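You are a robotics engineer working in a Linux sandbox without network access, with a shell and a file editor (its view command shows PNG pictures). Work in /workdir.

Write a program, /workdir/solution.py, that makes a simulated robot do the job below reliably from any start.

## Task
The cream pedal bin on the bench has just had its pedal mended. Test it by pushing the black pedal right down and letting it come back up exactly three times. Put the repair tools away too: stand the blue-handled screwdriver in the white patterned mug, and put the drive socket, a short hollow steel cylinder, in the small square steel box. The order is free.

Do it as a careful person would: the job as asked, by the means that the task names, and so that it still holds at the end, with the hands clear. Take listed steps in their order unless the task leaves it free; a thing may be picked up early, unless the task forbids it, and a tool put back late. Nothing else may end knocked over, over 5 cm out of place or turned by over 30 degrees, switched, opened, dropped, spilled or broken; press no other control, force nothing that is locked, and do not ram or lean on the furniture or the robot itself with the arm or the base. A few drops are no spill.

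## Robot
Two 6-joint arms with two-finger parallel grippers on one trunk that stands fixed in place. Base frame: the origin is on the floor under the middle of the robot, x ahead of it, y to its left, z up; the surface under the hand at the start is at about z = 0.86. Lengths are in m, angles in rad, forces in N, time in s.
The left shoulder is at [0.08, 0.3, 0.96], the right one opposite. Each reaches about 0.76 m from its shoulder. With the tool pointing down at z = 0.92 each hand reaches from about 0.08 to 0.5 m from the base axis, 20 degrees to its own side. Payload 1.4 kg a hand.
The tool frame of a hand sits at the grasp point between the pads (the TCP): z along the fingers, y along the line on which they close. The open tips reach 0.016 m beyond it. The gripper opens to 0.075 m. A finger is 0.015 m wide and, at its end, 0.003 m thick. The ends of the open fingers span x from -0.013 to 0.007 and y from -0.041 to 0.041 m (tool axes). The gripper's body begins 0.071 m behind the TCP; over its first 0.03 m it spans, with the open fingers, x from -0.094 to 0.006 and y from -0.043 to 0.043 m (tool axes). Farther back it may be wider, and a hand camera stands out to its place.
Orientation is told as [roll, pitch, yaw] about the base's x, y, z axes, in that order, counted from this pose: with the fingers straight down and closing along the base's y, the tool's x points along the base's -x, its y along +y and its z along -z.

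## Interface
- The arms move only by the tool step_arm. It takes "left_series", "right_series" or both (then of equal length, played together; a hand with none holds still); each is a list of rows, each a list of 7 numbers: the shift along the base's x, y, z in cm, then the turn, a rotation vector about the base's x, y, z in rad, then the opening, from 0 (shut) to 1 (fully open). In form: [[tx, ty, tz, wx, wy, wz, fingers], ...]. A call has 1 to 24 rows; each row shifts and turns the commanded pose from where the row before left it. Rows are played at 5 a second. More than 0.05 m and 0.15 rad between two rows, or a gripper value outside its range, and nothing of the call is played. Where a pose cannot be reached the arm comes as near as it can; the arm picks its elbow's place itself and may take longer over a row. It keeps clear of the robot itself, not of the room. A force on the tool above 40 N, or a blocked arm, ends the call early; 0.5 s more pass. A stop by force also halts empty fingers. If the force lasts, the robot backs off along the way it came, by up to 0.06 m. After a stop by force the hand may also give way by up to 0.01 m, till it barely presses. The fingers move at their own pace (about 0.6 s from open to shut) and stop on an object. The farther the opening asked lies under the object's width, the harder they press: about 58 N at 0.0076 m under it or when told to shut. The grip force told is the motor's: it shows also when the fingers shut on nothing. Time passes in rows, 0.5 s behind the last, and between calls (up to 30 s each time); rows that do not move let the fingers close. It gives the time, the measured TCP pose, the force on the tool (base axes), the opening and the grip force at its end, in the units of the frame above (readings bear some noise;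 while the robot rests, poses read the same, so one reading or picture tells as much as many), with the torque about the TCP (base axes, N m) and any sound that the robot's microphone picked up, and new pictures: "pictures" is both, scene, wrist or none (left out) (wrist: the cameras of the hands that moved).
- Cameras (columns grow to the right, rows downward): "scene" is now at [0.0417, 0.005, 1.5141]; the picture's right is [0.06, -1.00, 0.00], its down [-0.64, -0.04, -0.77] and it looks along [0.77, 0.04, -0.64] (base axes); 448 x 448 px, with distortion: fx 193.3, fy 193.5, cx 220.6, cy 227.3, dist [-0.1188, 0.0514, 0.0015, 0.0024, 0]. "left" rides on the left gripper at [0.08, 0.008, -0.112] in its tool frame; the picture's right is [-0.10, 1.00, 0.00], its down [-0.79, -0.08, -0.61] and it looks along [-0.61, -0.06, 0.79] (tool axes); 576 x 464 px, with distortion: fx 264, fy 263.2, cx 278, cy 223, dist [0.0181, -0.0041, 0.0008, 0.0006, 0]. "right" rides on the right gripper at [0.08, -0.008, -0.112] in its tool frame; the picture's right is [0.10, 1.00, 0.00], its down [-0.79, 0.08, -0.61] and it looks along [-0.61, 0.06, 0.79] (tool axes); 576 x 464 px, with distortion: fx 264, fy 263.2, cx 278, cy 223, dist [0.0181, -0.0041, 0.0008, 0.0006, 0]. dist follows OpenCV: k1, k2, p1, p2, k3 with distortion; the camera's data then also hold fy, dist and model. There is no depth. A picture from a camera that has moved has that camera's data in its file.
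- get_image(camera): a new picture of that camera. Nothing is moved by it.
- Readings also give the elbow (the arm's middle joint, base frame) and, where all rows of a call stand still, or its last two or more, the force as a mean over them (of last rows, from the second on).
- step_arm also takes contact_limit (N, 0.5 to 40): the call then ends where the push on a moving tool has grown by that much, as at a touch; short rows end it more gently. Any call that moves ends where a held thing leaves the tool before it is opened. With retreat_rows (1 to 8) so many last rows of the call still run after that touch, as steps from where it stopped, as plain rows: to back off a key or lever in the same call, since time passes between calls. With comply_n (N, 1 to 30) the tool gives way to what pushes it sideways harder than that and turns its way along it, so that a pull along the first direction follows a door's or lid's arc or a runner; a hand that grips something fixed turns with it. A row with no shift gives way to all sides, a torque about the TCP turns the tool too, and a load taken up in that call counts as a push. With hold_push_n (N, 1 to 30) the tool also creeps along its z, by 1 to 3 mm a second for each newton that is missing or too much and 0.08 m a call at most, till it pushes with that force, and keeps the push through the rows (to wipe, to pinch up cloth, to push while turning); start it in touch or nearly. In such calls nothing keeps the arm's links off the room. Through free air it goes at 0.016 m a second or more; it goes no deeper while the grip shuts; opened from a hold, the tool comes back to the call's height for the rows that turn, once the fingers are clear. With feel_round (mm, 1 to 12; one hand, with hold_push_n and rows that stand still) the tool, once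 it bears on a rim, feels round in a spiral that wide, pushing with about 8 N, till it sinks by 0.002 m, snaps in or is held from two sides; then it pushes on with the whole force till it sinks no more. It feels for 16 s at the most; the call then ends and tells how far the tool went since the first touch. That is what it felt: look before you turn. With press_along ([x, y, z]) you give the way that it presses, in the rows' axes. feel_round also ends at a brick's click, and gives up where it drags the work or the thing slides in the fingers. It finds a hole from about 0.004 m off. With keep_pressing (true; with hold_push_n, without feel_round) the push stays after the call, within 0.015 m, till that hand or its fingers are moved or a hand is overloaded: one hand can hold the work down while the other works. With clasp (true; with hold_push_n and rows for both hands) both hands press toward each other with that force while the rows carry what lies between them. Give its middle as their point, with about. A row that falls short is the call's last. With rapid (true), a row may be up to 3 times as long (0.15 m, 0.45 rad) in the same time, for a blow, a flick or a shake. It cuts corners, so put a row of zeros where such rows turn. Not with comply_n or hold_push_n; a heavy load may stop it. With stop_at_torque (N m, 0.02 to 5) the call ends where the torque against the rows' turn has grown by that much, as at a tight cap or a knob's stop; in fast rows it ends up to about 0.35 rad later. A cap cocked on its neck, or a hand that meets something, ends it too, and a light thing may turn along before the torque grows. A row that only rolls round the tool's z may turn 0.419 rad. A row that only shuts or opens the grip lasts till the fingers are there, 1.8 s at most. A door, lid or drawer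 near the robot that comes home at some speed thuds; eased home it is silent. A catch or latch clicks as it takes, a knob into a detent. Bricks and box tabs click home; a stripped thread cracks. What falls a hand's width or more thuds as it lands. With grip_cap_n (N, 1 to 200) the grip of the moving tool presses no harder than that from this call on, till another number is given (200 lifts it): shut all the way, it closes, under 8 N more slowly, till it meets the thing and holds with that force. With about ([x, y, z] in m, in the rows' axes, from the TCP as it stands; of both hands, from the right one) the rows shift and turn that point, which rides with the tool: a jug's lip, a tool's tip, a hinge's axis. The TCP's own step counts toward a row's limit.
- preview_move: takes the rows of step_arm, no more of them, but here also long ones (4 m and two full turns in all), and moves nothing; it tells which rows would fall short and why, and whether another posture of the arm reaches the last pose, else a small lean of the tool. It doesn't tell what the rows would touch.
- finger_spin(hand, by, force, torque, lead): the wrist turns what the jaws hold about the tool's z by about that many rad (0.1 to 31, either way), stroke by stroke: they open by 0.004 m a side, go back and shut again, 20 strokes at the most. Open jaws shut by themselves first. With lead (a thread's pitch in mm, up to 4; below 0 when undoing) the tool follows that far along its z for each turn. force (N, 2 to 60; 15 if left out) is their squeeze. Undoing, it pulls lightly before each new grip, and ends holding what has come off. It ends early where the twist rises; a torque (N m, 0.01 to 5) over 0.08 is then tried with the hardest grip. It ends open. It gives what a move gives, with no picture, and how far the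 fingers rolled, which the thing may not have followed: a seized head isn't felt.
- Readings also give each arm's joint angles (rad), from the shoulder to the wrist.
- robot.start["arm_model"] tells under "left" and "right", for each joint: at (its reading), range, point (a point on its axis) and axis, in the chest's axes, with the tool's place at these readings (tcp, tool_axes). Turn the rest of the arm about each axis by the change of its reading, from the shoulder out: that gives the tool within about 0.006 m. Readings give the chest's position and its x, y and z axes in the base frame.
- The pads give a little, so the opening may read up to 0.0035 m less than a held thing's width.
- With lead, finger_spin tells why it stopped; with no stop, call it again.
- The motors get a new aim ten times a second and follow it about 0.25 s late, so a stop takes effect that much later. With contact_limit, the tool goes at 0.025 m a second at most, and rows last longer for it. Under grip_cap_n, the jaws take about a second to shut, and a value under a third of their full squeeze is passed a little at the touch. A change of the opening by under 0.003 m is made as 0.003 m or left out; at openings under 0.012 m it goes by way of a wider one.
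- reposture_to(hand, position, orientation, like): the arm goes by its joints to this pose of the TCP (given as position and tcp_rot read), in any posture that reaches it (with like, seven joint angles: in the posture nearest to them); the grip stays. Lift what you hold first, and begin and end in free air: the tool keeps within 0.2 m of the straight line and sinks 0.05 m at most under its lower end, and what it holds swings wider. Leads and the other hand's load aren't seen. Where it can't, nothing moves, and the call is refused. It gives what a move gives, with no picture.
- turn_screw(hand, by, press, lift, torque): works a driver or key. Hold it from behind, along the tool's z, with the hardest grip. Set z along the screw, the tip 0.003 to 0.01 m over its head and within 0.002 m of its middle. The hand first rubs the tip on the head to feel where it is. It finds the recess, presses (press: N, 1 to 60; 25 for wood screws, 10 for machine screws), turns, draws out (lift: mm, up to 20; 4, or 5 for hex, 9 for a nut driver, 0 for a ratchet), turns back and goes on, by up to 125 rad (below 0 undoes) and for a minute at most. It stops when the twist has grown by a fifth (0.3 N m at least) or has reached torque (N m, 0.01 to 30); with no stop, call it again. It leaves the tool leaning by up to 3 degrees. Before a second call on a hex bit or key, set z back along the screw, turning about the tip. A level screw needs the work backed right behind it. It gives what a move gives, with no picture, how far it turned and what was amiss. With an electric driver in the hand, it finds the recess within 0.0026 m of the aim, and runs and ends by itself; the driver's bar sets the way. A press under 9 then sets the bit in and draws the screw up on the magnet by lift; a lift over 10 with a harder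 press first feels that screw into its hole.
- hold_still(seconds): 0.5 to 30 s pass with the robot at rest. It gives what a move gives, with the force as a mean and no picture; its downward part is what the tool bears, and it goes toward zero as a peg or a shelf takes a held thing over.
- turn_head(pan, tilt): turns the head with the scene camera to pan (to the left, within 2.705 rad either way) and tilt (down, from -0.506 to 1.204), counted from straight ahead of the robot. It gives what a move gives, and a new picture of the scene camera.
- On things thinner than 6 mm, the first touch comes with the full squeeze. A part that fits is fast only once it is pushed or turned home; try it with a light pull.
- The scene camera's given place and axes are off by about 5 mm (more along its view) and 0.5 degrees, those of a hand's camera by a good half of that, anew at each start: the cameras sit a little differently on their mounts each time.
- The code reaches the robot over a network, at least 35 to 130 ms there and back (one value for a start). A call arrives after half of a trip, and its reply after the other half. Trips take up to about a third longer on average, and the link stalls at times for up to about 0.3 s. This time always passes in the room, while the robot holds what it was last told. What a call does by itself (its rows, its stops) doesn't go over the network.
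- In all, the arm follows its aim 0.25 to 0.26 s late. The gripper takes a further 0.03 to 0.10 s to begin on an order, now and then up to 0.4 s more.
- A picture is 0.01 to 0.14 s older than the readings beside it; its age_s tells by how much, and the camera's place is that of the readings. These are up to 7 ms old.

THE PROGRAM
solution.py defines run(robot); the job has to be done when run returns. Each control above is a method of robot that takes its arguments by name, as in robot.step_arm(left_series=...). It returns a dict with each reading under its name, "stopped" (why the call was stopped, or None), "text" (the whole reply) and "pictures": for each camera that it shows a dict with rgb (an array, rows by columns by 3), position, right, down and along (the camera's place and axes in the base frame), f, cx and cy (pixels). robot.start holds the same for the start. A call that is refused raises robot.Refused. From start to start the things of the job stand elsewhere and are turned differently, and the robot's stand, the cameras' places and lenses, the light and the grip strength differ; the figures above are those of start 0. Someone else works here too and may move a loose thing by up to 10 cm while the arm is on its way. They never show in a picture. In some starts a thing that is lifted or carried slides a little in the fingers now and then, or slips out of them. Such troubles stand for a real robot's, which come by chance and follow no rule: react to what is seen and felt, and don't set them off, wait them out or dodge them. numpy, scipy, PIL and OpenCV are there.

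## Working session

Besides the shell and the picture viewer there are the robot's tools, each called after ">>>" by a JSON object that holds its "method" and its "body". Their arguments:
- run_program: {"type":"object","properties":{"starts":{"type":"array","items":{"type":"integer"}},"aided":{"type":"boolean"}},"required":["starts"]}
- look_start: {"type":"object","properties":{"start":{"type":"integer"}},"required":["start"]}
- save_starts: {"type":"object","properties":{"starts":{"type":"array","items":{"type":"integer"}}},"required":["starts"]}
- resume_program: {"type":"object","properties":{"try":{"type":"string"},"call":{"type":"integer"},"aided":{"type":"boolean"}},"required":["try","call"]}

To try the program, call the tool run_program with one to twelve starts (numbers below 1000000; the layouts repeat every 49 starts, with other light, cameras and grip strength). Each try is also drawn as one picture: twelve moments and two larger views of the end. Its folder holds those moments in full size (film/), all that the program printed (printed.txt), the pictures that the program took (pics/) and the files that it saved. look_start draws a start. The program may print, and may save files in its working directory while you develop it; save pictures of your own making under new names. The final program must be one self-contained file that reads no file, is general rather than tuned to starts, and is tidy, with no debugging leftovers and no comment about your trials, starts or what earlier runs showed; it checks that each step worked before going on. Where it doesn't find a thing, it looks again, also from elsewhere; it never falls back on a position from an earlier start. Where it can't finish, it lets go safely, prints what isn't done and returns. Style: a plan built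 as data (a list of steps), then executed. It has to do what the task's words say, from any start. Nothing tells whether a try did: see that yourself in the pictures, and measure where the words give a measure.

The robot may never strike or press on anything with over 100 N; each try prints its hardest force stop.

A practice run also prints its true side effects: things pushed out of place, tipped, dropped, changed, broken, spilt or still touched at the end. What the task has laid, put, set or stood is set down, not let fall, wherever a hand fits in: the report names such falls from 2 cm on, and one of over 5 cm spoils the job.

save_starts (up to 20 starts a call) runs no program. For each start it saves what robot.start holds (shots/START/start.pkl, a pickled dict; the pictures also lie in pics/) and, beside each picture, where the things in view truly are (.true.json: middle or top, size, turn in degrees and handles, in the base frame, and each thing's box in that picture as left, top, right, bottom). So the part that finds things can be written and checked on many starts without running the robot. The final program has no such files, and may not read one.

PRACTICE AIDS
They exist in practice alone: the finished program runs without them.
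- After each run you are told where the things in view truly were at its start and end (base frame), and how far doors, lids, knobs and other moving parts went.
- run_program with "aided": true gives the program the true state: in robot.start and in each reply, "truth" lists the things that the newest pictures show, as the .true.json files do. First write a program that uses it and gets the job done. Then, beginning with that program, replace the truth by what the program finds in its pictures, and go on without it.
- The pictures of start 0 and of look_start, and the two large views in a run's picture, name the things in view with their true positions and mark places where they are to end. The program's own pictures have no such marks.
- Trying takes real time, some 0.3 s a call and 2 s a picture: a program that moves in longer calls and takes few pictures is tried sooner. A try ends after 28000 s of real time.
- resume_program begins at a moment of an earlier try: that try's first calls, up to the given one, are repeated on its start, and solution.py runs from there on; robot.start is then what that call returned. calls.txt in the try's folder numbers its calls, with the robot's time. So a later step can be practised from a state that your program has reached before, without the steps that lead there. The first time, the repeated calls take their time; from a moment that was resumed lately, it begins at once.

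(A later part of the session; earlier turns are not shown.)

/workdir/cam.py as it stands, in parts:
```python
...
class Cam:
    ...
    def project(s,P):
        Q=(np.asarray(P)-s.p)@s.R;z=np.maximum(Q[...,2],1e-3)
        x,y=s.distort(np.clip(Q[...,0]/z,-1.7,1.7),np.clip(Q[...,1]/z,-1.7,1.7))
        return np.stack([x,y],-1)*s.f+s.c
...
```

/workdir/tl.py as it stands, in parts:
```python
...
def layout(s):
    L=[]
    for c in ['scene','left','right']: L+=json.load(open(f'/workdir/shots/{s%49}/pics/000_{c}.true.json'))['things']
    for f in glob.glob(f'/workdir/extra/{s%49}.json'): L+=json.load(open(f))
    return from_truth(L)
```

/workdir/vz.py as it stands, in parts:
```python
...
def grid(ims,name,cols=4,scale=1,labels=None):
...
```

```bash
cd /workdir && cat src/plan.py && cat solution.py && cat tl.py rec.py cam.py vz.py gt.py
```

```text
from core import *  # dev

# ---------------------------------------------------------------- choosing poses

# position: the socket's middle, the screwdriver's grip point, the middle of the pedal's top, the foot
# of mug and box. axis: the socket's own, toward the screwdriver's tip, from the bin to its pedal.
Thing = namedtuple("Thing", "position axis")
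Choice = namedtuple("Choice", "cost arm position orientation")

HOME_OF = {"socket": "box", "screwdriver": "mug"}
TIP_REACH, BUTT_REACH = 0.133, 0.037  # from the screwdriver's grip point
MUG_HEIGHT, MUG_FLOOR, BOX_FLOOR = 0.105, 0.006, 0.003
BIN_SETBACK, PEDAL_TRAVEL = 0.15, 0.026
HOVER, WORK_OPENING = 0.09, 0.06
LAG_AT_REST = 0.18  # rad; a joint that lags by 0.2 counts as blocked


def standing(thing):
    return abs(thing.axis[2]) > 0.7


def spheres_of(name, thing):
    """Spheres that cover a tool."""
    stations = {"socket": [(0, 0.018)],
                "screwdriver": [(-0.025, 0.015), (0, 0.015), (0.03, 0.014), (0.06, 0.01), (0.095, 0.005),
                                (TIP_REACH - 0.004, 0.004)]}[name]
    return np.array([[*(thing.position + along * thing.axis), radius] for along, radius in stations])


def posts_of(things, without=()):
    """The things on the bench as obstacles. The mug's handle may point any way."""
    posts = []
    for name, thing in things.items():
        x, y, z = thing.position
        if name == "pedal":
            posts.append(Post(*(thing.position - BIN_SETBACK * thing.axis)[:2], 0.125, TABLE + 0.39))
        if name in without:
            continue
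        if name == "pedal":
            posts += [Post(*(thing.position + k * np.cross(Z, thing.axis))[:2], 0.026, z) for k in (-0.023, 0, 0.023)]
        elif name == "mug":
            posts.append(Post(x, y, 0.043, TABLE + MUG_HEIGHT, 0.5))
        elif name == "box":
            posts.append(Post(x, y, 0.04, TABLE + 0.025, 0.8))
        else:
            posts += [Post(x, y, radius, z + radius) for x, y, z, radius in spheres_of(name, thing)]
    return posts


def in_hand(thing, position, orientation):
    """A thing as seen from a tool pose."""
    return Thing((thing.position - position) @ orientation, thing.axis @ orientation)


def way_out(orientation):
    """The direction in which a hand backs away from the bench: up and along its fingers."""
    return unit(Z - orientation[..., 2])


def reach_cost(arm, waypoints, orientations, posts, opening=WORK_OPENING, load=NO_LOAD):
    """How cramped the arm is at the worst waypoint, for each orientation; inf where it will not do."""
    q, room = arm.inverse(np.stack(np.broadcast_arrays(*waypoints)), orientations)
    room, gap = room.min(0), np.full(len(orientations), -1.0)
    reached = room > 0.03
    gap[reached] = arm.clearance(q[:, reached], posts, opening, load, at_work=True).min(0)
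    twist = 0.5 * np.abs(q[0, :, 4] - np.pi / 2) + 0.1 * np.abs(q[0, :, 5])
    return np.where(gap > 0, 8 * np.maximum(0.22 - room, 0) + 80 * np.maximum(0.03 - gap, 0) + twist, np.inf)


def cheapest(arm, costs, positions, orientations):
    best = np.argmin(costs)
    return Choice(costs[best], arm, np.broadcast_to(positions, (len(costs), 3))[best], orientations[best])


def grasp_orientations(headings, pitches, banks):
    """Tool x toward the heading, banked about that line, pitched about the closing line."""
    return turn(Z, headings + np.pi) @ turn(X, banks) @ turn(-Y, pitches) @ FINGERS_DOWN


def grasp_points(positions, orientations):
    """Where the TCP goes. A leaning hand takes hold nearer its tips, which keeps its camera off the bench."""
    fingers = orientations[..., 2]
    return positions + 0.0055 * Z - 0.02 * (1 + fingers[..., 2:]) * fingers


def grasp_cost(arm, positions, orientations, posts):
    points = grasp_points(positions, orientations)
    waypoints = [points, points + HOVER * way_out(orientations), points + 0.05 * Z]
    bank, tilt = orientations[:, 2, 1], 1 + orientations[:, 2, 2]
    return reach_cost(arm, waypoints, orientations, posts) + 6 * bank ** 2 + 2 * tilt


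def into_box(arm, hold, orientation, things):
    """The tool pose that sets the socket, held at this orientation, on the floor of the box."""
    box = things["box"]
    spins, tilts = grid(np.arange(0, 2 * np.pi, 0.15), [0, -0.15, 0.15, -0.3, 0.3])
    orientations = turn(Z, spins) @ orientation @ turn(Y, tilts)
    positions = box.position + (BOX_FLOOR + 0.015) * Z - orientations @ hold.position
    costs = reach_cost(arm, [positions, positions + HOVER * way_out(orientations), positions + 0.05 * Z],
                       orientations, posts_of(things, ("socket", "box")), 0.04)
    diagonal = np.cos(4 * (heading(orientations[..., 1]) - heading(box.axis)))
    return cheapest(arm, costs + 6 * np.abs(tilts) + 0.1 * diagonal, positions, orientations)


def into_mug(arm, hold, _, things):
    """The tool pose that stands the screwdriver on its tip in the mug. The tip has to be on the camera's side."""
    if hold.axis[0] < 0:
        return Choice(np.inf, arm, None, None)
    mug = things["mug"]
    out = level(arm.azimuth(mug.position))
    spins, leans, shifts = grid(np.arange(0, 2 * np.pi, 0.1), np.linspace(-0.3, 0.3, 7), [0.004, 0.014])
    upright = Rotation.align_vectors([-Z], [hold.axis])[0].as_matrix()
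    orientations = turn(np.cross(Z, out), leans) @ turn(Z, spins) @ upright
    down = orientations @ hold.axis
    tips = mug.position + (MUG_FLOOR + 0.05) * Z - shifts[:, None] * out + 0.05 * down
    positions = tips - orientations @ (hold.position + TIP_REACH * hold.axis)
    waypoints = [positions, positions - 0.06 * down, positions - 0.125 * down, positions - 0.06 * orientations[..., 2]]
    costs = reach_cost(arm, waypoints, orientations, posts_of(things, ("screwdriver",)))
    return cheapest(arm, costs + 12 * leans ** 2 + 60 * shifts, positions, orientations)


INTO = {"socket": into_box, "screwdriver": into_mug}


def choose_grasp(arms, name, things):
    """The best grasp from which the tool can go home; failing that, the best grasp. Tells which it is."""
    thing, posts = things[name], posts_of(things, (name,))
    direct, relayed = [], []
    if standing(thing):
        groups = [(np.arange(0, 2 * np.pi, 0.15), pitch, 0.0) for pitch in np.arange(0.0, 1.0, 0.07)]
    else:
        groups = [(heading(thing.axis) + flip, pitch, np.linspace(-0.6, 0.6, 13))
                  for flip, pitch in product((0, np.pi), np.arange(-0.45, 0.95, 0.15))]
    for arm, group in product(arms, groups):
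        orientations = grasp_orientations(*grid(*group))
        grasp = cheapest(arm, grasp_cost(arm, thing.position, orientations, posts),
                         grasp_points(thing.position, orientations), orientations)
        if np.isfinite(grasp.cost):
            home = INTO[name](arm, in_hand(thing, grasp.position, grasp.orientation), grasp.orientation, things)
            direct.append(grasp._replace(cost=grasp.cost + home.cost))
            relayed.append(grasp._replace(cost=grasp.cost + 6))
    if not direct:
        raise Trouble(f"no hand can grasp the {name}")
    direct, relayed = (min(choices, key=lambda choice: choice.cost) for choices in (direct, relayed))
    return (direct, True) if direct.cost < relayed.cost else (relayed, False)


def choose_relay(arms, arm, name, hold, orientation, things):
    """Where to set a tool down so that it can be taken again the right way round, nearer its home."""
    thing, home, front = things[name], things[HOME_OF[name]], things["pedal"].axis
    taker = min(arms, key=lambda other: norm(home.position - other.base))
    sideways = home.position - thing.position
    sideways = (sideways - (sideways @ front) * front) * [1, 1, 0]
    on_bench = [other.position for other in things.values()] + [spheres_of(name, thing)[-2:][0, :3]]
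    room_in_front = max((point - thing.position) @ front for point in on_bench)
    shares, forths, spins = grid(np.linspace(-0.1, 0.8, 7), np.linspace(-0.03, room_in_front, 4),
                                 np.arange(0, 2 * np.pi, 0.2))
    spots = thing.position + shares[:, None] * sideways + forths[:, None] * front
    orientations = turn(Z, spins) @ orientation
    positions, posts = spots - orientations @ hold.position, posts_of(things, (name,))
    costs = reach_cost(arm, [positions, positions + HOVER * way_out(orientations), positions + 0.05 * Z],
                       orientations, posts, load=spheres_of(name, hold))
    if name == "socket":
        options = [grasp_orientations(taker.azimuth(spots) + np.pi, pitch, 0.0) for pitch in (0.2, 0.5, 0.8)]
    else:
        options = [grasp_orientations(heading(orientations @ hold.axis), 0.0, bank) for bank in (0, -0.3, 0.3)]
    costs += 2 * np.min([grasp_cost(taker, spots, option, posts) for option in options], 0)
    return cheapest(arm, costs + 3 * norm(spots - thing.position), positions, orientations)


def choose_press(arms, things):
    """The tool pose on the pedal that lets a soft arm push hardest while keeping clear of the bin."""
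    pedal, choices = things["pedal"], []
    for arm in arms:
        azimuth = arm.azimuth(pedal.position)
        swerves, tilts, rolls = grid(np.linspace(-0.4, 0.4, 5), np.arange(0.3, 1.3, 0.07), np.linspace(-1.6, 1.6, 9))
        orientations = leaning(azimuth + swerves, tilts, rolls)
        positions = pedal.position + 0.004 * Z - orientations @ FINGERTIP
        waypoints = [positions, positions + HOVER * way_out(orientations), positions - (PEDAL_TRAVEL + 0.005) * Z]
        costs = reach_cost(arm, waypoints, orientations, posts_of(things, ("pedal",)), 0.0)
        lags = np.abs(arm.torques(arm.inverse(positions, orientations)[0], -Z) / STIFFNESS)
        costs += 400 * lags[:, :3].max(1) + 100 * lags[:, 3:].max(1) + 0.1 * np.abs(rolls)
        choices.append(cheapest(arm, costs, positions, orientations))
    return min(choices, key=lambda choice: choice.cost)


def choose_view(arm, point, posts, distance, steepness, near=None):
    """A pose from which the hand's camera has a clear sight of a point, looking down at about that slope."""
    swerves, tilts, rolls, sides, farther = grid(np.linspace(-0.9, 0.9, 7), np.arange(0.1, 1.3, 0.15),
                                                 np.linspace(-1.2, 1.2, 5), [-0.4, 0, 0.4], [1.0, 1.3, 1.7])
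    orientations = leaning(arm.azimuth(point) + swerves, tilts, rolls)
    sights = (orientations @ unit(np.stack([0 * sides - 0.38, sides, 0 * sides + 1], -1))[..., None])[..., 0]
    positions = point - (distance * farther)[:, None] * sights - orientations @ HAND_CAMERA
    q, room = arm.inverse(positions, orientations)
    gap = arm.clearance(q, posts)
    costs = 4 * np.abs(np.arcsin(-sights[:, 2]) - steepness) + 2 * farther + 0.3 * np.abs(q[:, 5])
    costs += 0.5 * np.abs(q[:, 4] - np.pi / 2) + 60 * np.maximum(0.05 - gap, 0) + 2 * (sides == 0) * bool(len(arm.load))
    if near is not None:
        costs += 8 * norm(positions - near.position) + norm(q - arm.inverse(near.position, near.orientation)[0])
    return cheapest(arm, np.where((room > 0.1) & (gap > 0.025), costs, np.inf), positions, orientations)
import sys
sys.path[:0]=['/workdir','/workdir/src']
from tl import *
from rec import Rec
def run(robot):
    rec=Rec(robot)
    try: go(rec)
    finally: rec.save()
def go(rec):
    b=Body(rec)
    park={}
    for a in b.arms:
        park[a]=np.array([-abs(a.azimuth(a.aim[0]))-1.05,0.05,1.65,1.1,np.pi/2,0])
    moves={}
    for a in b.arms:
        p=a.aim;up=a.straight(p[0]+0.08*Z,step=0.045);a.aim=up[-1];moves[a]=up+a.swing([park[a]]);a.aim=p
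    b.play(moves)
    pan,tilt=rec.start['head pan, tilt']
    rec.tag='survey';r=b.call('turn_head',pan=pan,tilt=0.85);T={**layout(int(os.getcwd().split('start')[-1])),**from_truth(r['truth'])}
    def pic(a,tag):
        rec.tag=tag;b.call('get_image',camera=a.name);rec.tag=None
    last=None
    def use(a):
        nonlocal last
        if last is not None and last is not a: last.travel(*last.forward(park[last])[:2],posts_of(T))
        last=a
    def hover(c,name,hs):
        a=c.arm;use(a);w=way_out(c.orientation)
        a.travel(c.position+HOVER*w,c.orientation,posts_of(T));pic(a,name+' far')
        for h in hs:
            P=a.straight(c.position+h*w);a.play(P+P[-1:]);pic(a,name+' near')
    for name in ['socket','screwdriver']:
        g,direct=choose_grasp(b.arms,name,T);g.arm.grip=0.8
        hover(g,name,[0.04])
        hold=in_hand(T[name],g.position,g.orientation)
        if name=='socket':
            g.arm.grip=0.35;hover(into_box(g.arm,hold,g.orientation,T),'box',[])
        else:
            a=min(b.arms,key=lambda a:norm(T['mug'].position-a.base));use(a);a.grip=0.35
            hold=Thing(np.array([0,0,0.005]),X);d=into_mug(a,hold,None,T)
            a.load=spheres_of(name,hold)
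            v=choose_view(a,T['mug'].position+0.09*Z,posts_of(T),0.19,0.5,d._replace(position=d.position+0.12*Z))
            print('view',v.cost,v.position,a.inverse(v.position,v.orientation)[0])
            a.load=NO_LOAD
            a.travel(v.position,v.orientation,posts_of(T));pic(a,'mug')
    c=choose_press(b.arms,T);c.arm.grip=0;hover(c,'pedal',[0.045])
"""true layouts as Things"""
import sys;sys.path[:0]=['/workdir','/workdir/src']
from plan import *
import json,pickle,glob,os
def from_truth(L):
    T={}
    for t in L:
        n=t['name']
        if 'top' in t and 'goal' not in n:
            if 'mug' in n: T['mug']=Thing(np.r_[t['top'][:2],TABLE],Z)
            if 'back box' in n: T['box']=Thing(np.r_[t['top'][:2],TABLE],level(np.radians(t['yaw'])))
        if 'centre' not in t: continue
        c=np.array(t['centre']);d=level(np.radians(t.get('yaw',0)))
        if n=='pedal':
            ax=np.array(t['axis']);T['pedal']=Thing(np.r_[c[:2],0.904],unit(np.array([ax[1],-ax[0],0])))
        elif 'screwdriver' in n and 'goal' not in n: T['screwdriver']=Thing(c-d*(TIP_REACH-0.085),d)
        elif 'socket' in n and 'goal' not in n: T['socket']=Thing(c,Z if t['tilt']<30 or t['tilt']>150 else d)
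        elif 'back box' in n: T['box']=Thing(np.r_[c[:2],TABLE],d)
        elif 'patterned mug' in n: T['mug']=Thing(np.r_[(c-0.0193*d)[:2],TABLE],Z)
    return T
def layout(s):
    L=[]
    for c in ['scene','left','right']: L+=json.load(open(f'/workdir/shots/{s%49}/pics/000_{c}.true.json'))['things']
    for f in glob.glob(f'/workdir/extra/{s%49}.json'): L+=json.load(open(f))
    return from_truth(L)
"""dev only: records every call and reply"""
import pickle,numpy as np
class Rec:
    def __init__(s,robot):
        s._r=robot;s.start=robot.start;s.Refused=robot.Refused;s.LOG=[];s.tag=None
    def __getattr__(s,n):
        f=getattr(s._r,n)
        def g(**k):
            r=f(**k);s.LOG.append(dict(control=n,args=k,reply=r,tag=s.tag));return r
        return g
    def save(s): pickle.dump((s.start,s.LOG),open('log.pkl','wb'))
import numpy as np,cv2
from kin import *
from scipy.optimize import least_squares
TABLE=0.86
class Cam:
    def __init__(s,pic):
        s.rgb=pic['rgb'];s.p=np.array(pic['position'],float)
        R=np.stack([pic['right'],pic['down'],pic['along']],1);u,_,v=np.linalg.svd(R);s.R=u@v
        s.f=np.array([pic['f'],pic.get('fy',pic['f'])]);s.c=np.array([pic['cx'],pic['cy']]);s.d=np.array(pic['dist'],float)
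    def moved(s,x,about=None):
        import copy
        o=copy.copy(s);r=rot(x[3:]);a=s.p if about is None else about
        o.p=a+r@(s.p-a)+x[:3];o.R=r@s.R;return o
    def distort(s,x,y):
        k1,k2,p1,p2,k3=s.d;r=x*x+y*y;g=1+r*(k1+r*(k2+r*k3))
        return x*g+2*p1*x*y+p2*(r+2*x*x),y*g+p1*(r+2*y*y)+2*p2*x*y
    def project(s,P):
        Q=(np.asarray(P)-s.p)@s.R;z=np.maximum(Q[...,2],1e-3)
        x,y=s.distort(np.clip(Q[...,0]/z,-1.7,1.7),np.clip(Q[...,1]/z,-1.7,1.7))
        return np.stack([x,y],-1)*s.f+s.c
    def ray(s,uv):
        t=(np.asarray(uv,float)-s.c)/s.f;x,y=t[...,0].copy(),t[...,1].copy()
        for _ in range(12):
            a,b=s.distort(x,y);x+=t[...,0]-a;y+=t[...,1]-b
        d=np.stack([x,y,np.ones_like(x)],-1)@s.R.T
        return d/np.linalg.norm(d,axis=-1,keepdims=True)
    def onplane(s,uv,z=TABLE):
        d=s.ray(uv);return s.p+d*((z-s.p[2])/d[...,2:3])
    def ortho(s,x0,x1,y0,y1,res,z=TABLE,img=None):
        X,Y=np.meshgrid(np.arange(x1,x0,-res),np.arange(y1,y0,-res),indexing='ij')
        P=np.stack([X,Y,X*0+z],-1);uv=s.project(P).astype(np.float32)
        return cv2.remap(s.rgb if img is None else img,uv[...,0],uv[...,1],cv2.INTER_LINEAR),P
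import numpy as np,cv2,pickle
from PIL import Image
def grid(ims,name,cols=4,scale=1,labels=None):
    out=[]
    H=max(i.shape[0] for i in ims);W=max(i.shape[1] for i in ims)
    for k,im in enumerate(ims):
        if im.ndim==2: im=np.dstack([im]*3)
        im=np.clip(im,0,255).astype(np.uint8)
        c=np.zeros((H,W,3),np.uint8);c[:im.shape[0],:im.shape[1]]=im
        c=cv2.resize(c,None,fx=scale,fy=scale,interpolation=cv2.INTER_CUBIC if scale>1 else cv2.INTER_AREA)
        cv2.putText(c,str(labels[k] if labels else k),(4,16),0,0.55,(255,0,0),2);out.append(c)
    while len(out)%cols: out.append(out[0]*0)
    Image.fromarray(np.vstack([np.hstack(out[i:i+cols]) for i in range(0,len(out),cols)])).save(name)
"""Offline measuring tool: true camera pose from a bench map."""
from cam import *
import pickle,json,itertools
def blur(a,s): return cv2.GaussianBlur(a,(0,0),s)
B0=pickle.load(open('/workdir/bench0.pkl','rb'))
def bench(s):
    yaw,t=B0[s%49];return yaw,np.round((t-[0.012,0.005])/0.05)*0.05
def to_bench(cam,s):
    yaw,t=bench(s);return cam.moved(np.array([t[0],t[1],0,0,0,-yaw]),np.zeros(3))
def pt_bench(p,s):
    yaw,t=bench(s);return np.asarray(p)@rot([0,0,-yaw]).T+[t[0],t[1],0]
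BOX=(0.30,0.90,-0.33,0.85)
def fingers_mask(pic,wrist):
    rgb=pic['rgb'];f=blur(rgb.astype(np.float32),1.0)+1
    r,g,b=f[...,0],f[...,1],f[...,2]
    lvl=np.percentile(r,85)
    m=(r>0.3*lvl)&(r>0.97*g)&(g>0.98*b)&(r<1.8*g)
    if not wrist: m&=(r>1.06*b)&(r>0.4*lvl)
    return m
def obj_mask(cam,things,shape):
    m=np.ones(shape,np.uint8)
    for t in things:
        if 'centre' not in t: continue
        size=t.get('size');yaw=t.get('yaw',0)
        if t['name']=='pedal': size=[0.1,0.1,0.03]
        if size is None: continue
        c=np.array(list(itertools.product(np.linspace(-.5,.5,5),repeat=3)))*(np.array(size)+0.016)
        P=c@rot([0,0,np.radians(yaw)]).T+t['centre'];P=P[(P-cam.p)@cam.R[:,2]>0.02]
        if len(P)>3: cv2.fillConvexPoly(m,cv2.convexHull(np.clip(cam.project(P),-3000,3000).astype(np.int32)),0)
    return m>0
def feat(img,ok,s1,s2):
    L=np.log(img.astype(np.float32)+8)
    F=np.dstack([L[...,1],L[...,2]-L[...,0]]);return band(F,ok,s1,s2)
def band(F,ok,s1,s2):
    w=ok.astype(np.float32)[...,None].repeat(2,2)
    B=blur(F*w,s1)/(blur(w,s1)+1e-4)-blur(F*w,s2)/(blur(w,s2)+1e-4)
    return B/np.sqrt(blur(B*B*w,3*s2)/(blur(w,3*s2)+1e-4)+1e-5)
def warp(c,src,res,minsin):
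    w,P=c.ortho(*BOX,res,img=src);d=P-c.p
    ok=(w[...,3]>250)&(d@c.R[:,2]>0.02)&(d[...,2]/np.linalg.norm(d,axis=-1)<-minsin)
    return w[...,:3],cv2.erode(ok.astype(np.uint8),np.ones((5,5)))>0,P,d
def register(cam,src,F,okr,res,about,levels,minsin=0.35,x=None,prior=(0.015,0.07)):
    x=np.zeros(6) if x is None else x.copy()
    for s1,s2,n in levels:
        for it in range(n):
            c=cam.moved(x,about);w,ok,P,d=warp(c,src,res,minsin);ok&=okr
            if ok.sum()<800: return None
            ii,jj=np.nonzero(ok);sl=(slice(ii.min(),ii.max()+1),slice(jj.min(),jj.max()+1))
            w,ok,P,d=w[sl],ok[sl],P[sl],d[sl]
            A=band(F[sl],ok,s1,s2);B=feat(w,ok,s1,s2);M=(A+B)/2
            gx=-np.gradient(M,axis=0)/res;gy=-np.gradient(M,axis=1)/res
            k=ok.copy();k[1::2]=False;k[:,1::2]=False
            dd=d[k];lev=P[k]-(about+x[:3])
            V=np.concatenate([np.broadcast_to(np.eye(3),(len(dd),3,3)),np.cross(np.eye(3)[None],lev[:,None,:])],1)
            V=V-dd[:,None,:]*(V[...,2:3]/dd[:,None,2:3])
            J=(gx[k][:,:,None]*V[:,None,:,0]+gy[k][:,:,None]*V[:,None,:,1]).reshape(-1,6)
            r=(B[k]-A[k]).ravel();wt=(np.array([0.5,1])/(1+((B[k]-A[k])/0.6)**2)).ravel()/(3*s1*s1)
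            pr=np.repeat(1/np.array(prior)**2,3)
            H=J.T@(J*wt[:,None])+np.diag(pr);dx=np.linalg.solve(H,J.T@(r*wt)-pr*x);x=x+1.6*dx
            if np.abs(dx[:3]).max()<3e-5: break
    return x,np.corrcoef(A[ok].ravel(),B[ok].ravel())[0,1],ok.sum()
import os
if os.path.exists('/workdir/map0.pkl'): MAPF,MAPOK,_=pickle.load(open('/workdir/map0.pkl','rb'))
if os.path.exists('/workdir/gmask.pkl'): GM=pickle.load(open('/workdir/gmask.pkl','rb'))
def true_cam(pic,h,tcp,s,things=()):
    """returns corrected Cam (base frame), x (about tcp, base axes), ncc"""
    c=Cam(pic);wrist=h!='scene'
    m=fingers_mask(pic,wrist)&obj_mask(c,things,pic['rgb'].shape[:2])
    if wrist: m&=~GM[h]
    src=np.dstack([blur(pic['rgb'],2.0) if wrist else pic['rgb'],m.astype(np.uint8)*255])
    cb=to_bench(c,s);about=pt_bench(tcp,s)
    o=register(cb,src,MAPF,MAPOK,0.002,about,[(5,15,10),(2.5,9,10),(1.6,6,12)],0.25,prior=(0.01,0.06) if wrist else (0.02,0.01))
    if o is None: return None
    x,n,cnt=o;Rz=rot([0,0,bench(s)[0]]);x=np.r_[Rz@x[:3],Rz@x[3:]]
    return c.moved(x,np.asarray(tcp)),x,n,cnt
def all_things(s):
    T={}
    for c in ['scene','left','right']:
        for t in json.load(open(f'/workdir/shots/{s%49}/pics/000_{c}.true.json'))['things']:
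            if 'centre' in t: T[t['name']]=t
    ax=np.array(T['pedal']['axis'])
    T['pedal bin']=dict(name='pedal bin',centre=np.array(T['pedal']['centre'])+0.15*np.array([-ax[1],ax[0],0])+[0,0,0.133],size=[0.25,0.25,0.345],yaw=np.degrees(bench(s)[0]))
    return T
```

```bash
cd /workdir && cat > /tmp/v.py <<'E'
import sys,pickle;sys.path[:0]=['/workdir']
from vz import *
for s in [26,27,19,32]:
    st,L=pickle.load(open(f'runs/016_start{s}/log.pkl','rb'))
    ims=[];lab=[]
    for e in L:
        for c,p in (e['reply'].get('pictures') or {}).items():
            ims.append(p['rgb']);lab.append(f"{e['tag']} {c}")
    grid(ims,f'viz/h{s}.png',3,1,lab)
    print(s,lab)
print(L[1]['reply'].keys()); print({k:v for k,v in p.items() if k!='rgb'})
E
python /tmp/v.py
```

```text
26 ['survey scene', 'socket far left', 'socket near left', 'box far left', 'screwdriver far left', 'screwdriver near left', 'mug left', 'pedal far left', 'pedal near left']
27 ['survey scene', 'socket far right', 'socket near right', 'box far right', 'screwdriver far right', 'screwdriver near right', 'mug right', 'pedal far right', 'pedal near right']
19 ['survey scene', 'socket far right', 'socket near right', 'box far right', 'screwdriver far left', 'screwdriver near left', 'mug left', 'pedal far right', 'pedal near right']
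32 ['survey scene', 'socket far right', 'socket near right', 'box far right', 'screwdriver far left', 'screwdriver near left', 'mug left', 'pedal far left', 'pedal near left']
dict_keys(['stopped', 'text', 't', 'left_position', 'left_tcp_rot', 'left_force', 'left_ft_torque', 'left_opening', 'left_finger_force', 'left_joint angles', 'left_elbow', 'right_position', 'right_tcp_rot', 'right_force', 'right_ft_torque', 'right_opening', 'right_finger_force', 'right_joint angles', 'right_elbow', 'chest position', 'chest axes', 'head pan, tilt', 'truth', 'pictures'])
{'position': array([0.444 , 0.0552, 0.9937]), 'right': array([0.4173, 0.8446, 0.3354]), 'down': array([ 0.0061, -0.3717,  0.9283]), 'along': array([ 0.9088, -0.3853, -0.1603]), 'f': 264.0, 'cx': 278.0, 'cy': 223.0, 'fy': 263.2, 'dist': array([ 0.0181, -0.0041,  0.0008,  0.0006,  0.    ]), 'model': 'radial', 'age_s': 0.048}
```

View /workdir/viz/h26.png

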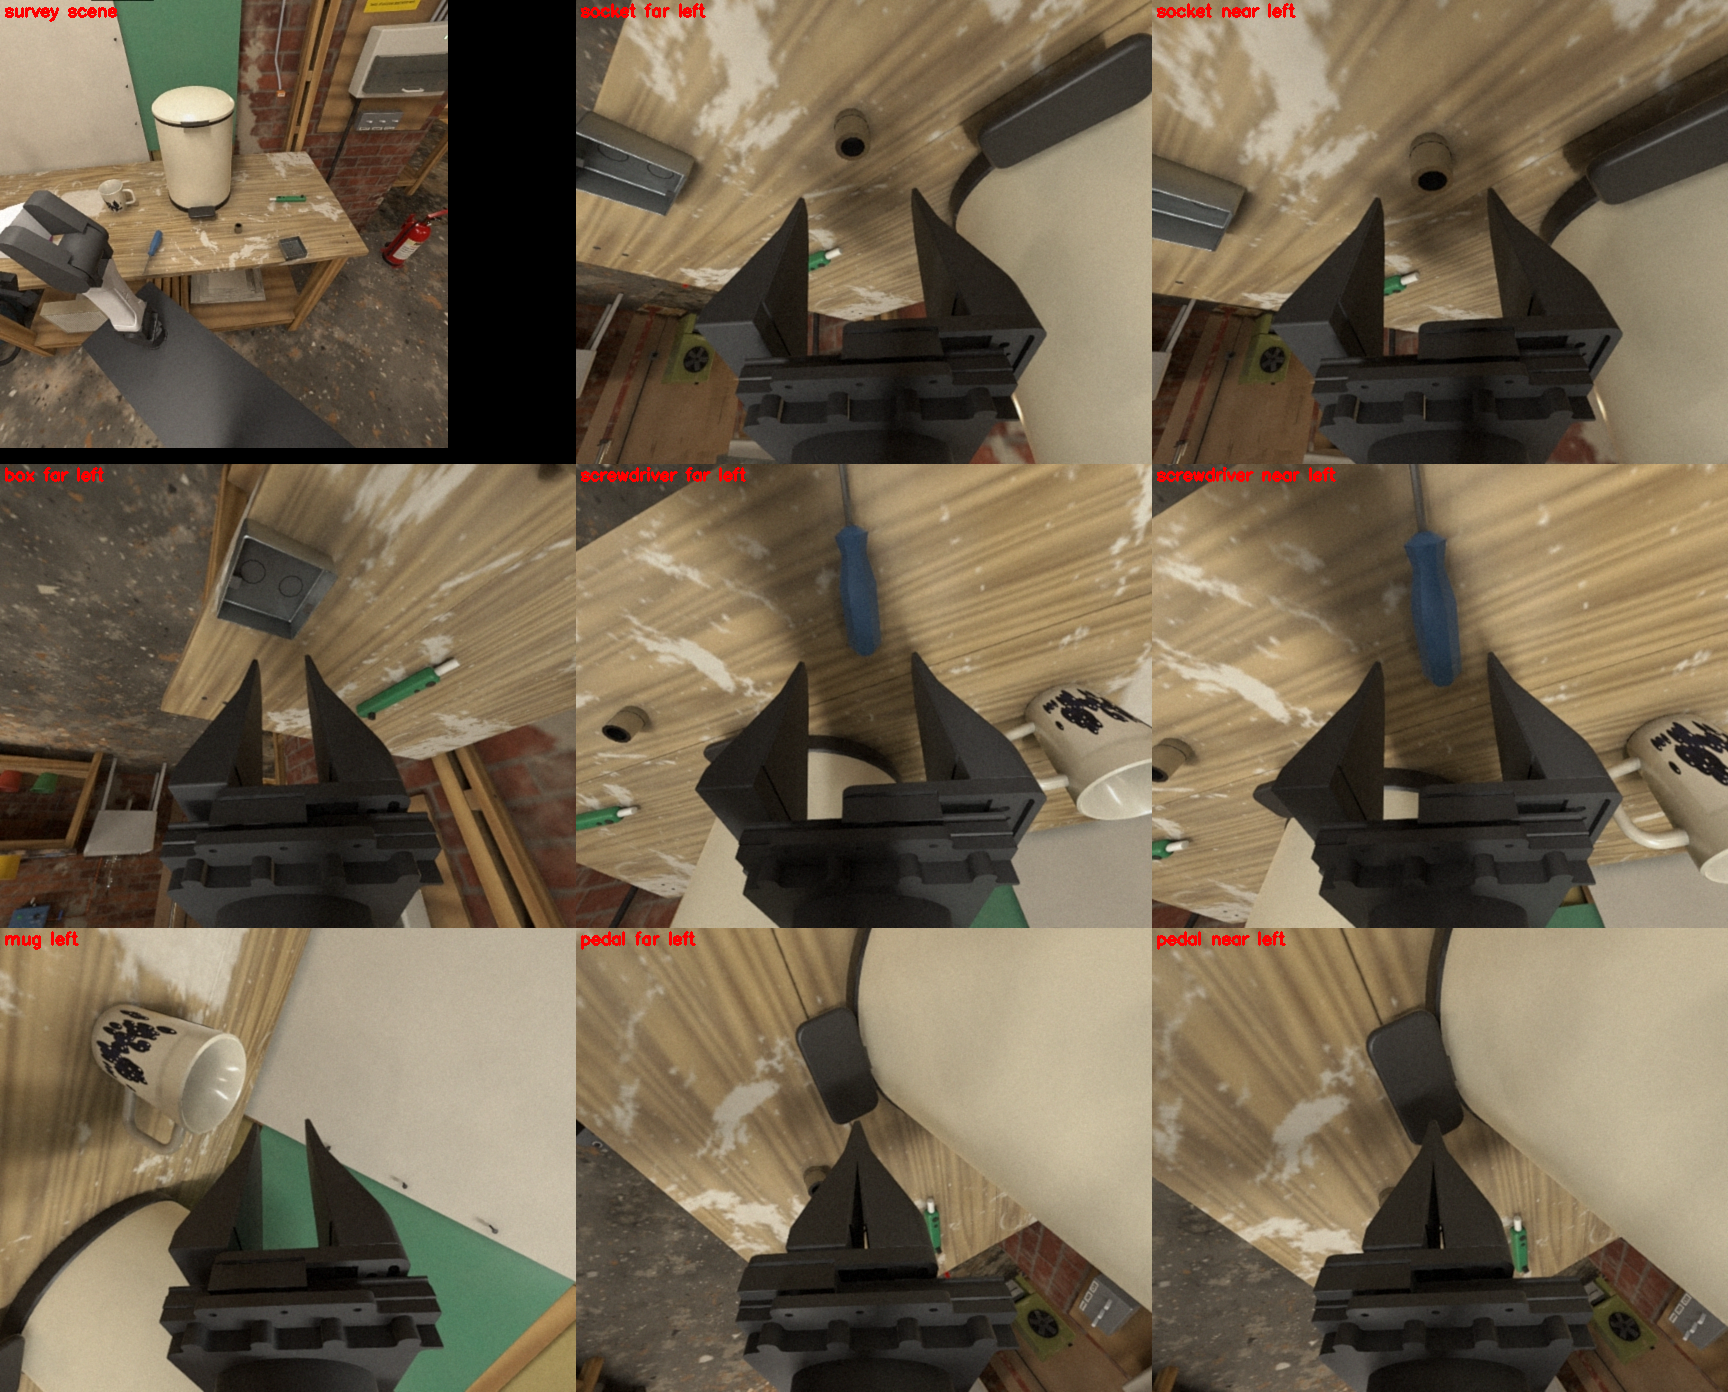

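View /workdir/viz/h19.png

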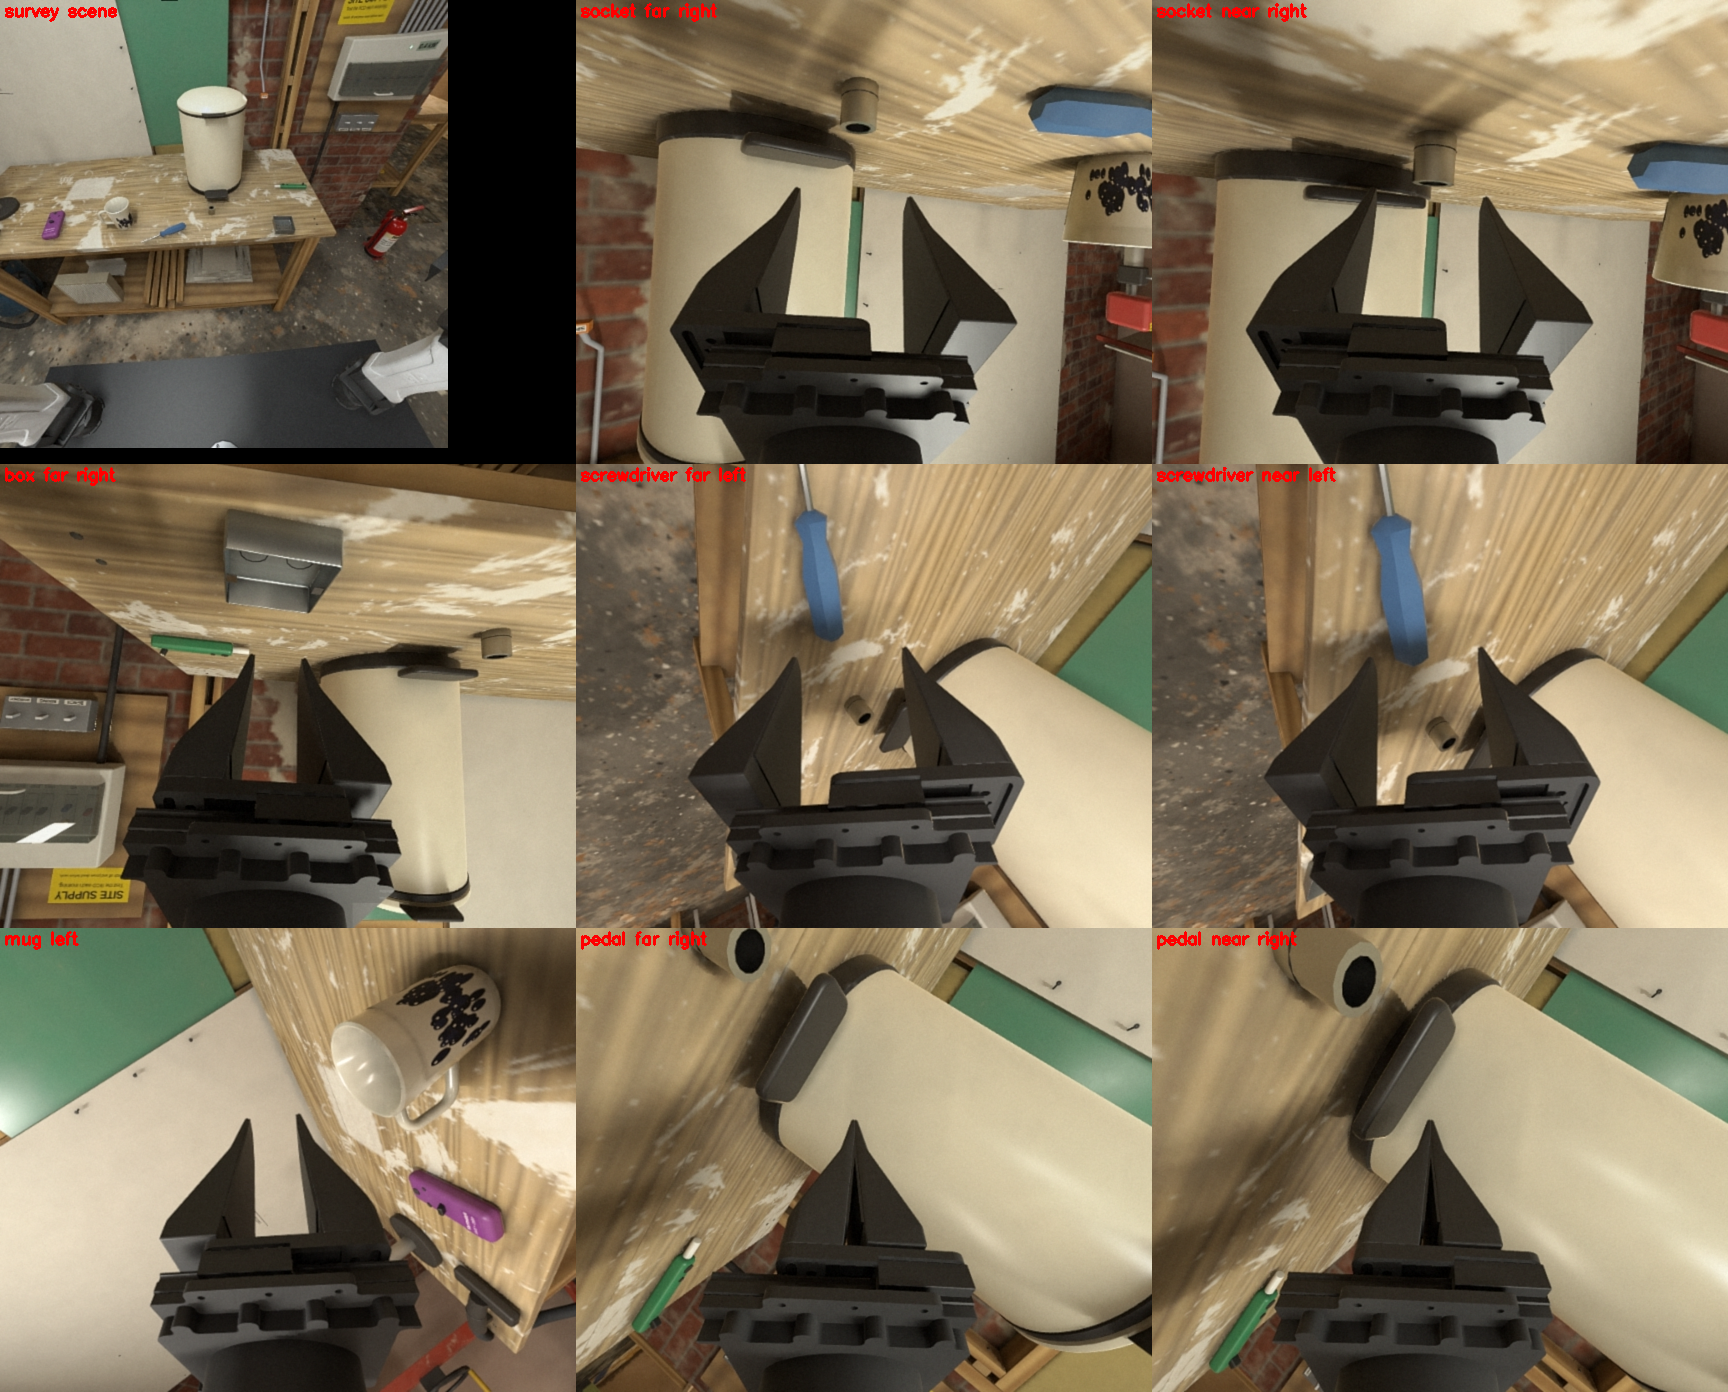

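View /workdir/viz/h32.png

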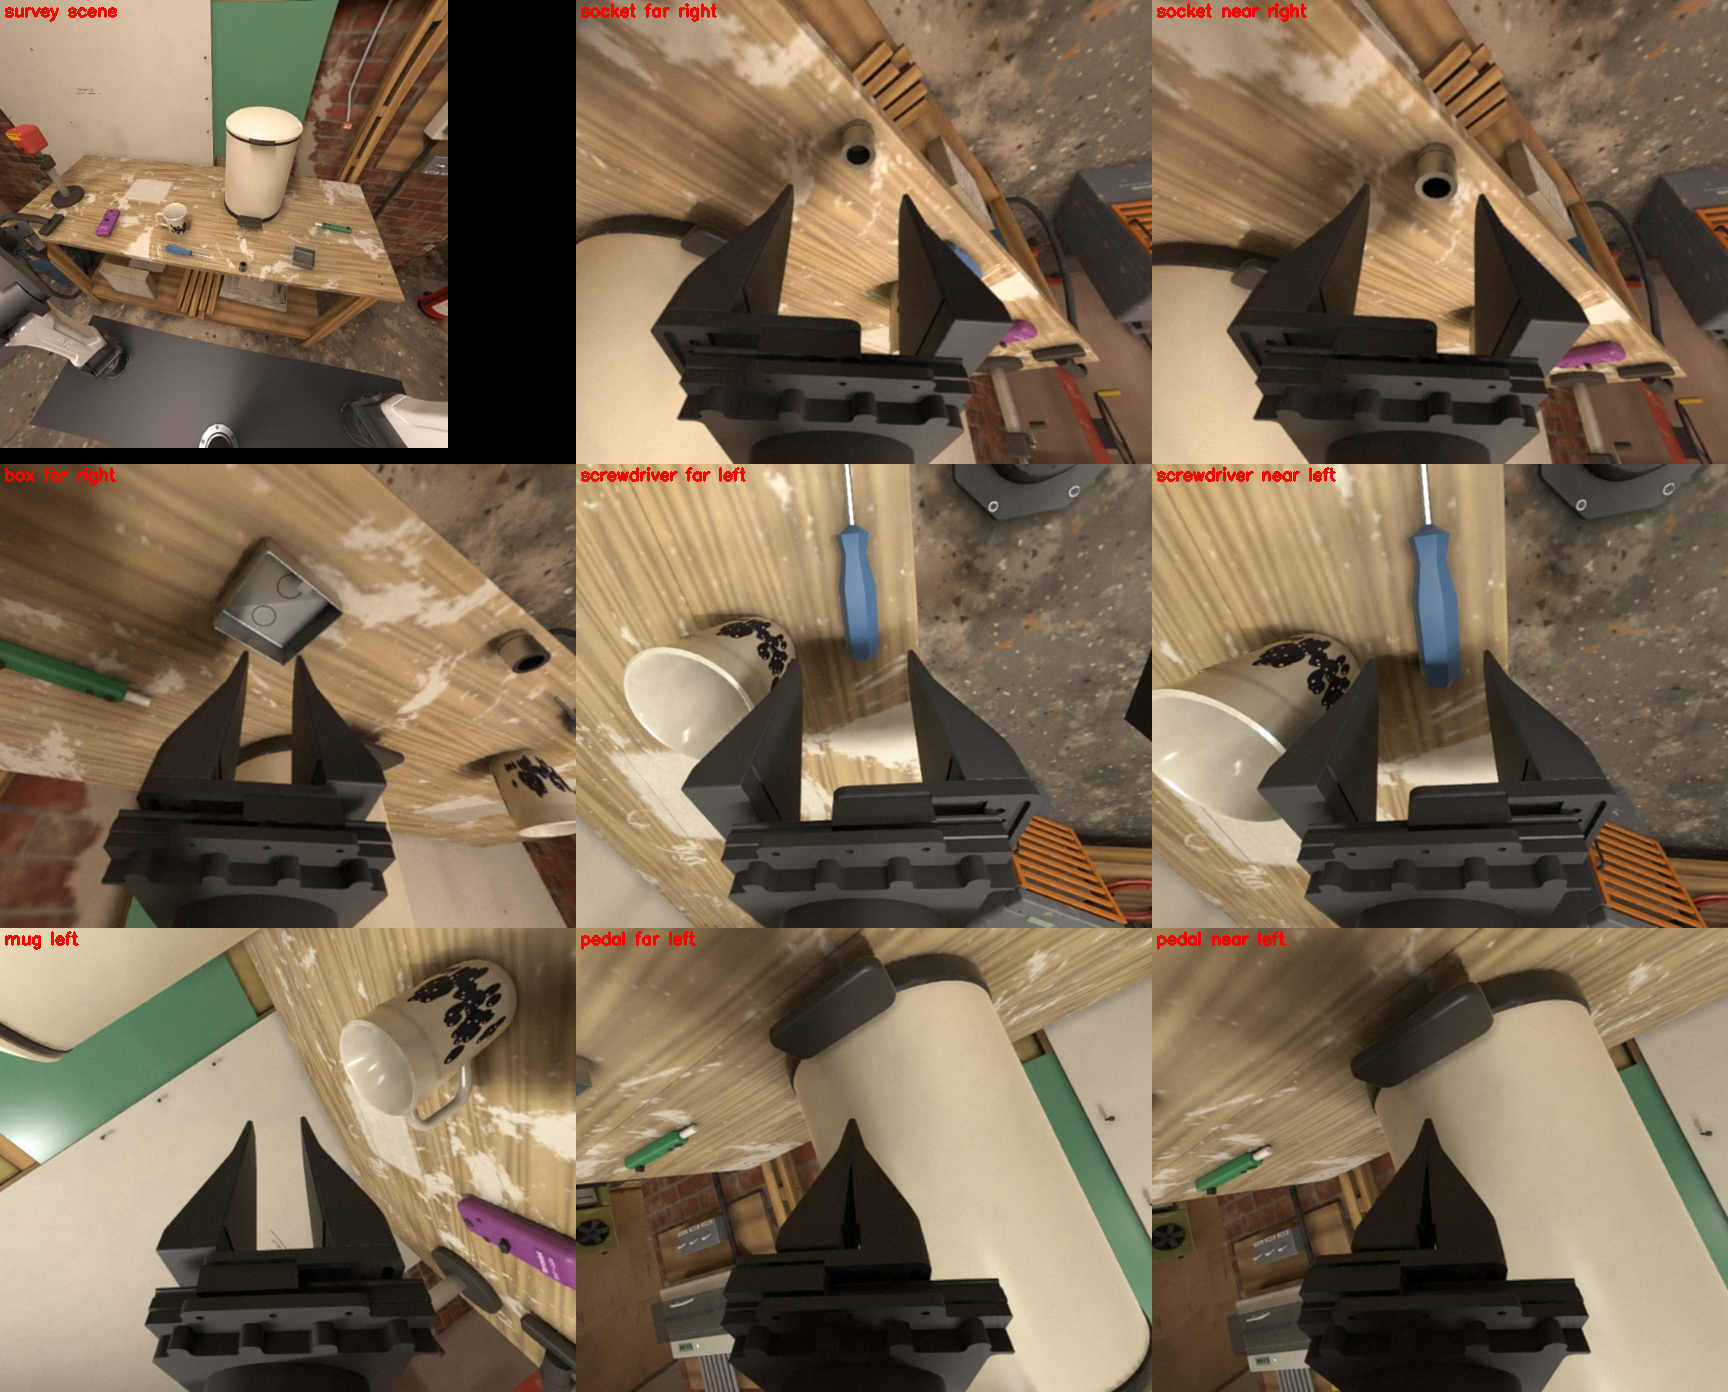

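```bash
cd /workdir && cat > /tmp/v.py <<'E'
import sys,pickle;sys.path[:0]=['/workdir']
from vz import grid as vgrid
from tl import *
from cam import Cam
for name,h,r,sc in [('mug',0.05,26,3),('socket',0.0,16,5),('box',0.01,20,4)]:
    ims=[];lab=[]
    for s in range(60):
        st=pickle.load(open(f'shots/{s}/start.pkl','rb'));c=Cam(st['pictures']['scene']);T=layout(s)
        if name not in T: continue
        u,v=c.project(T[name].position+h*Z).round().astype(int)
        im=np.pad(c.rgb,((60,60),(60,60),(0,0)))[v+60-r:v+60+r,u+60-r:u+60+r]
        if im.shape[:2]==(2*r,2*r): ims.append(im);lab.append(s)
    vgrid(ims,f'viz/crop_{name}.png',10,sc,lab)
E
python /tmp/v.py
```

```text
(no output)
```

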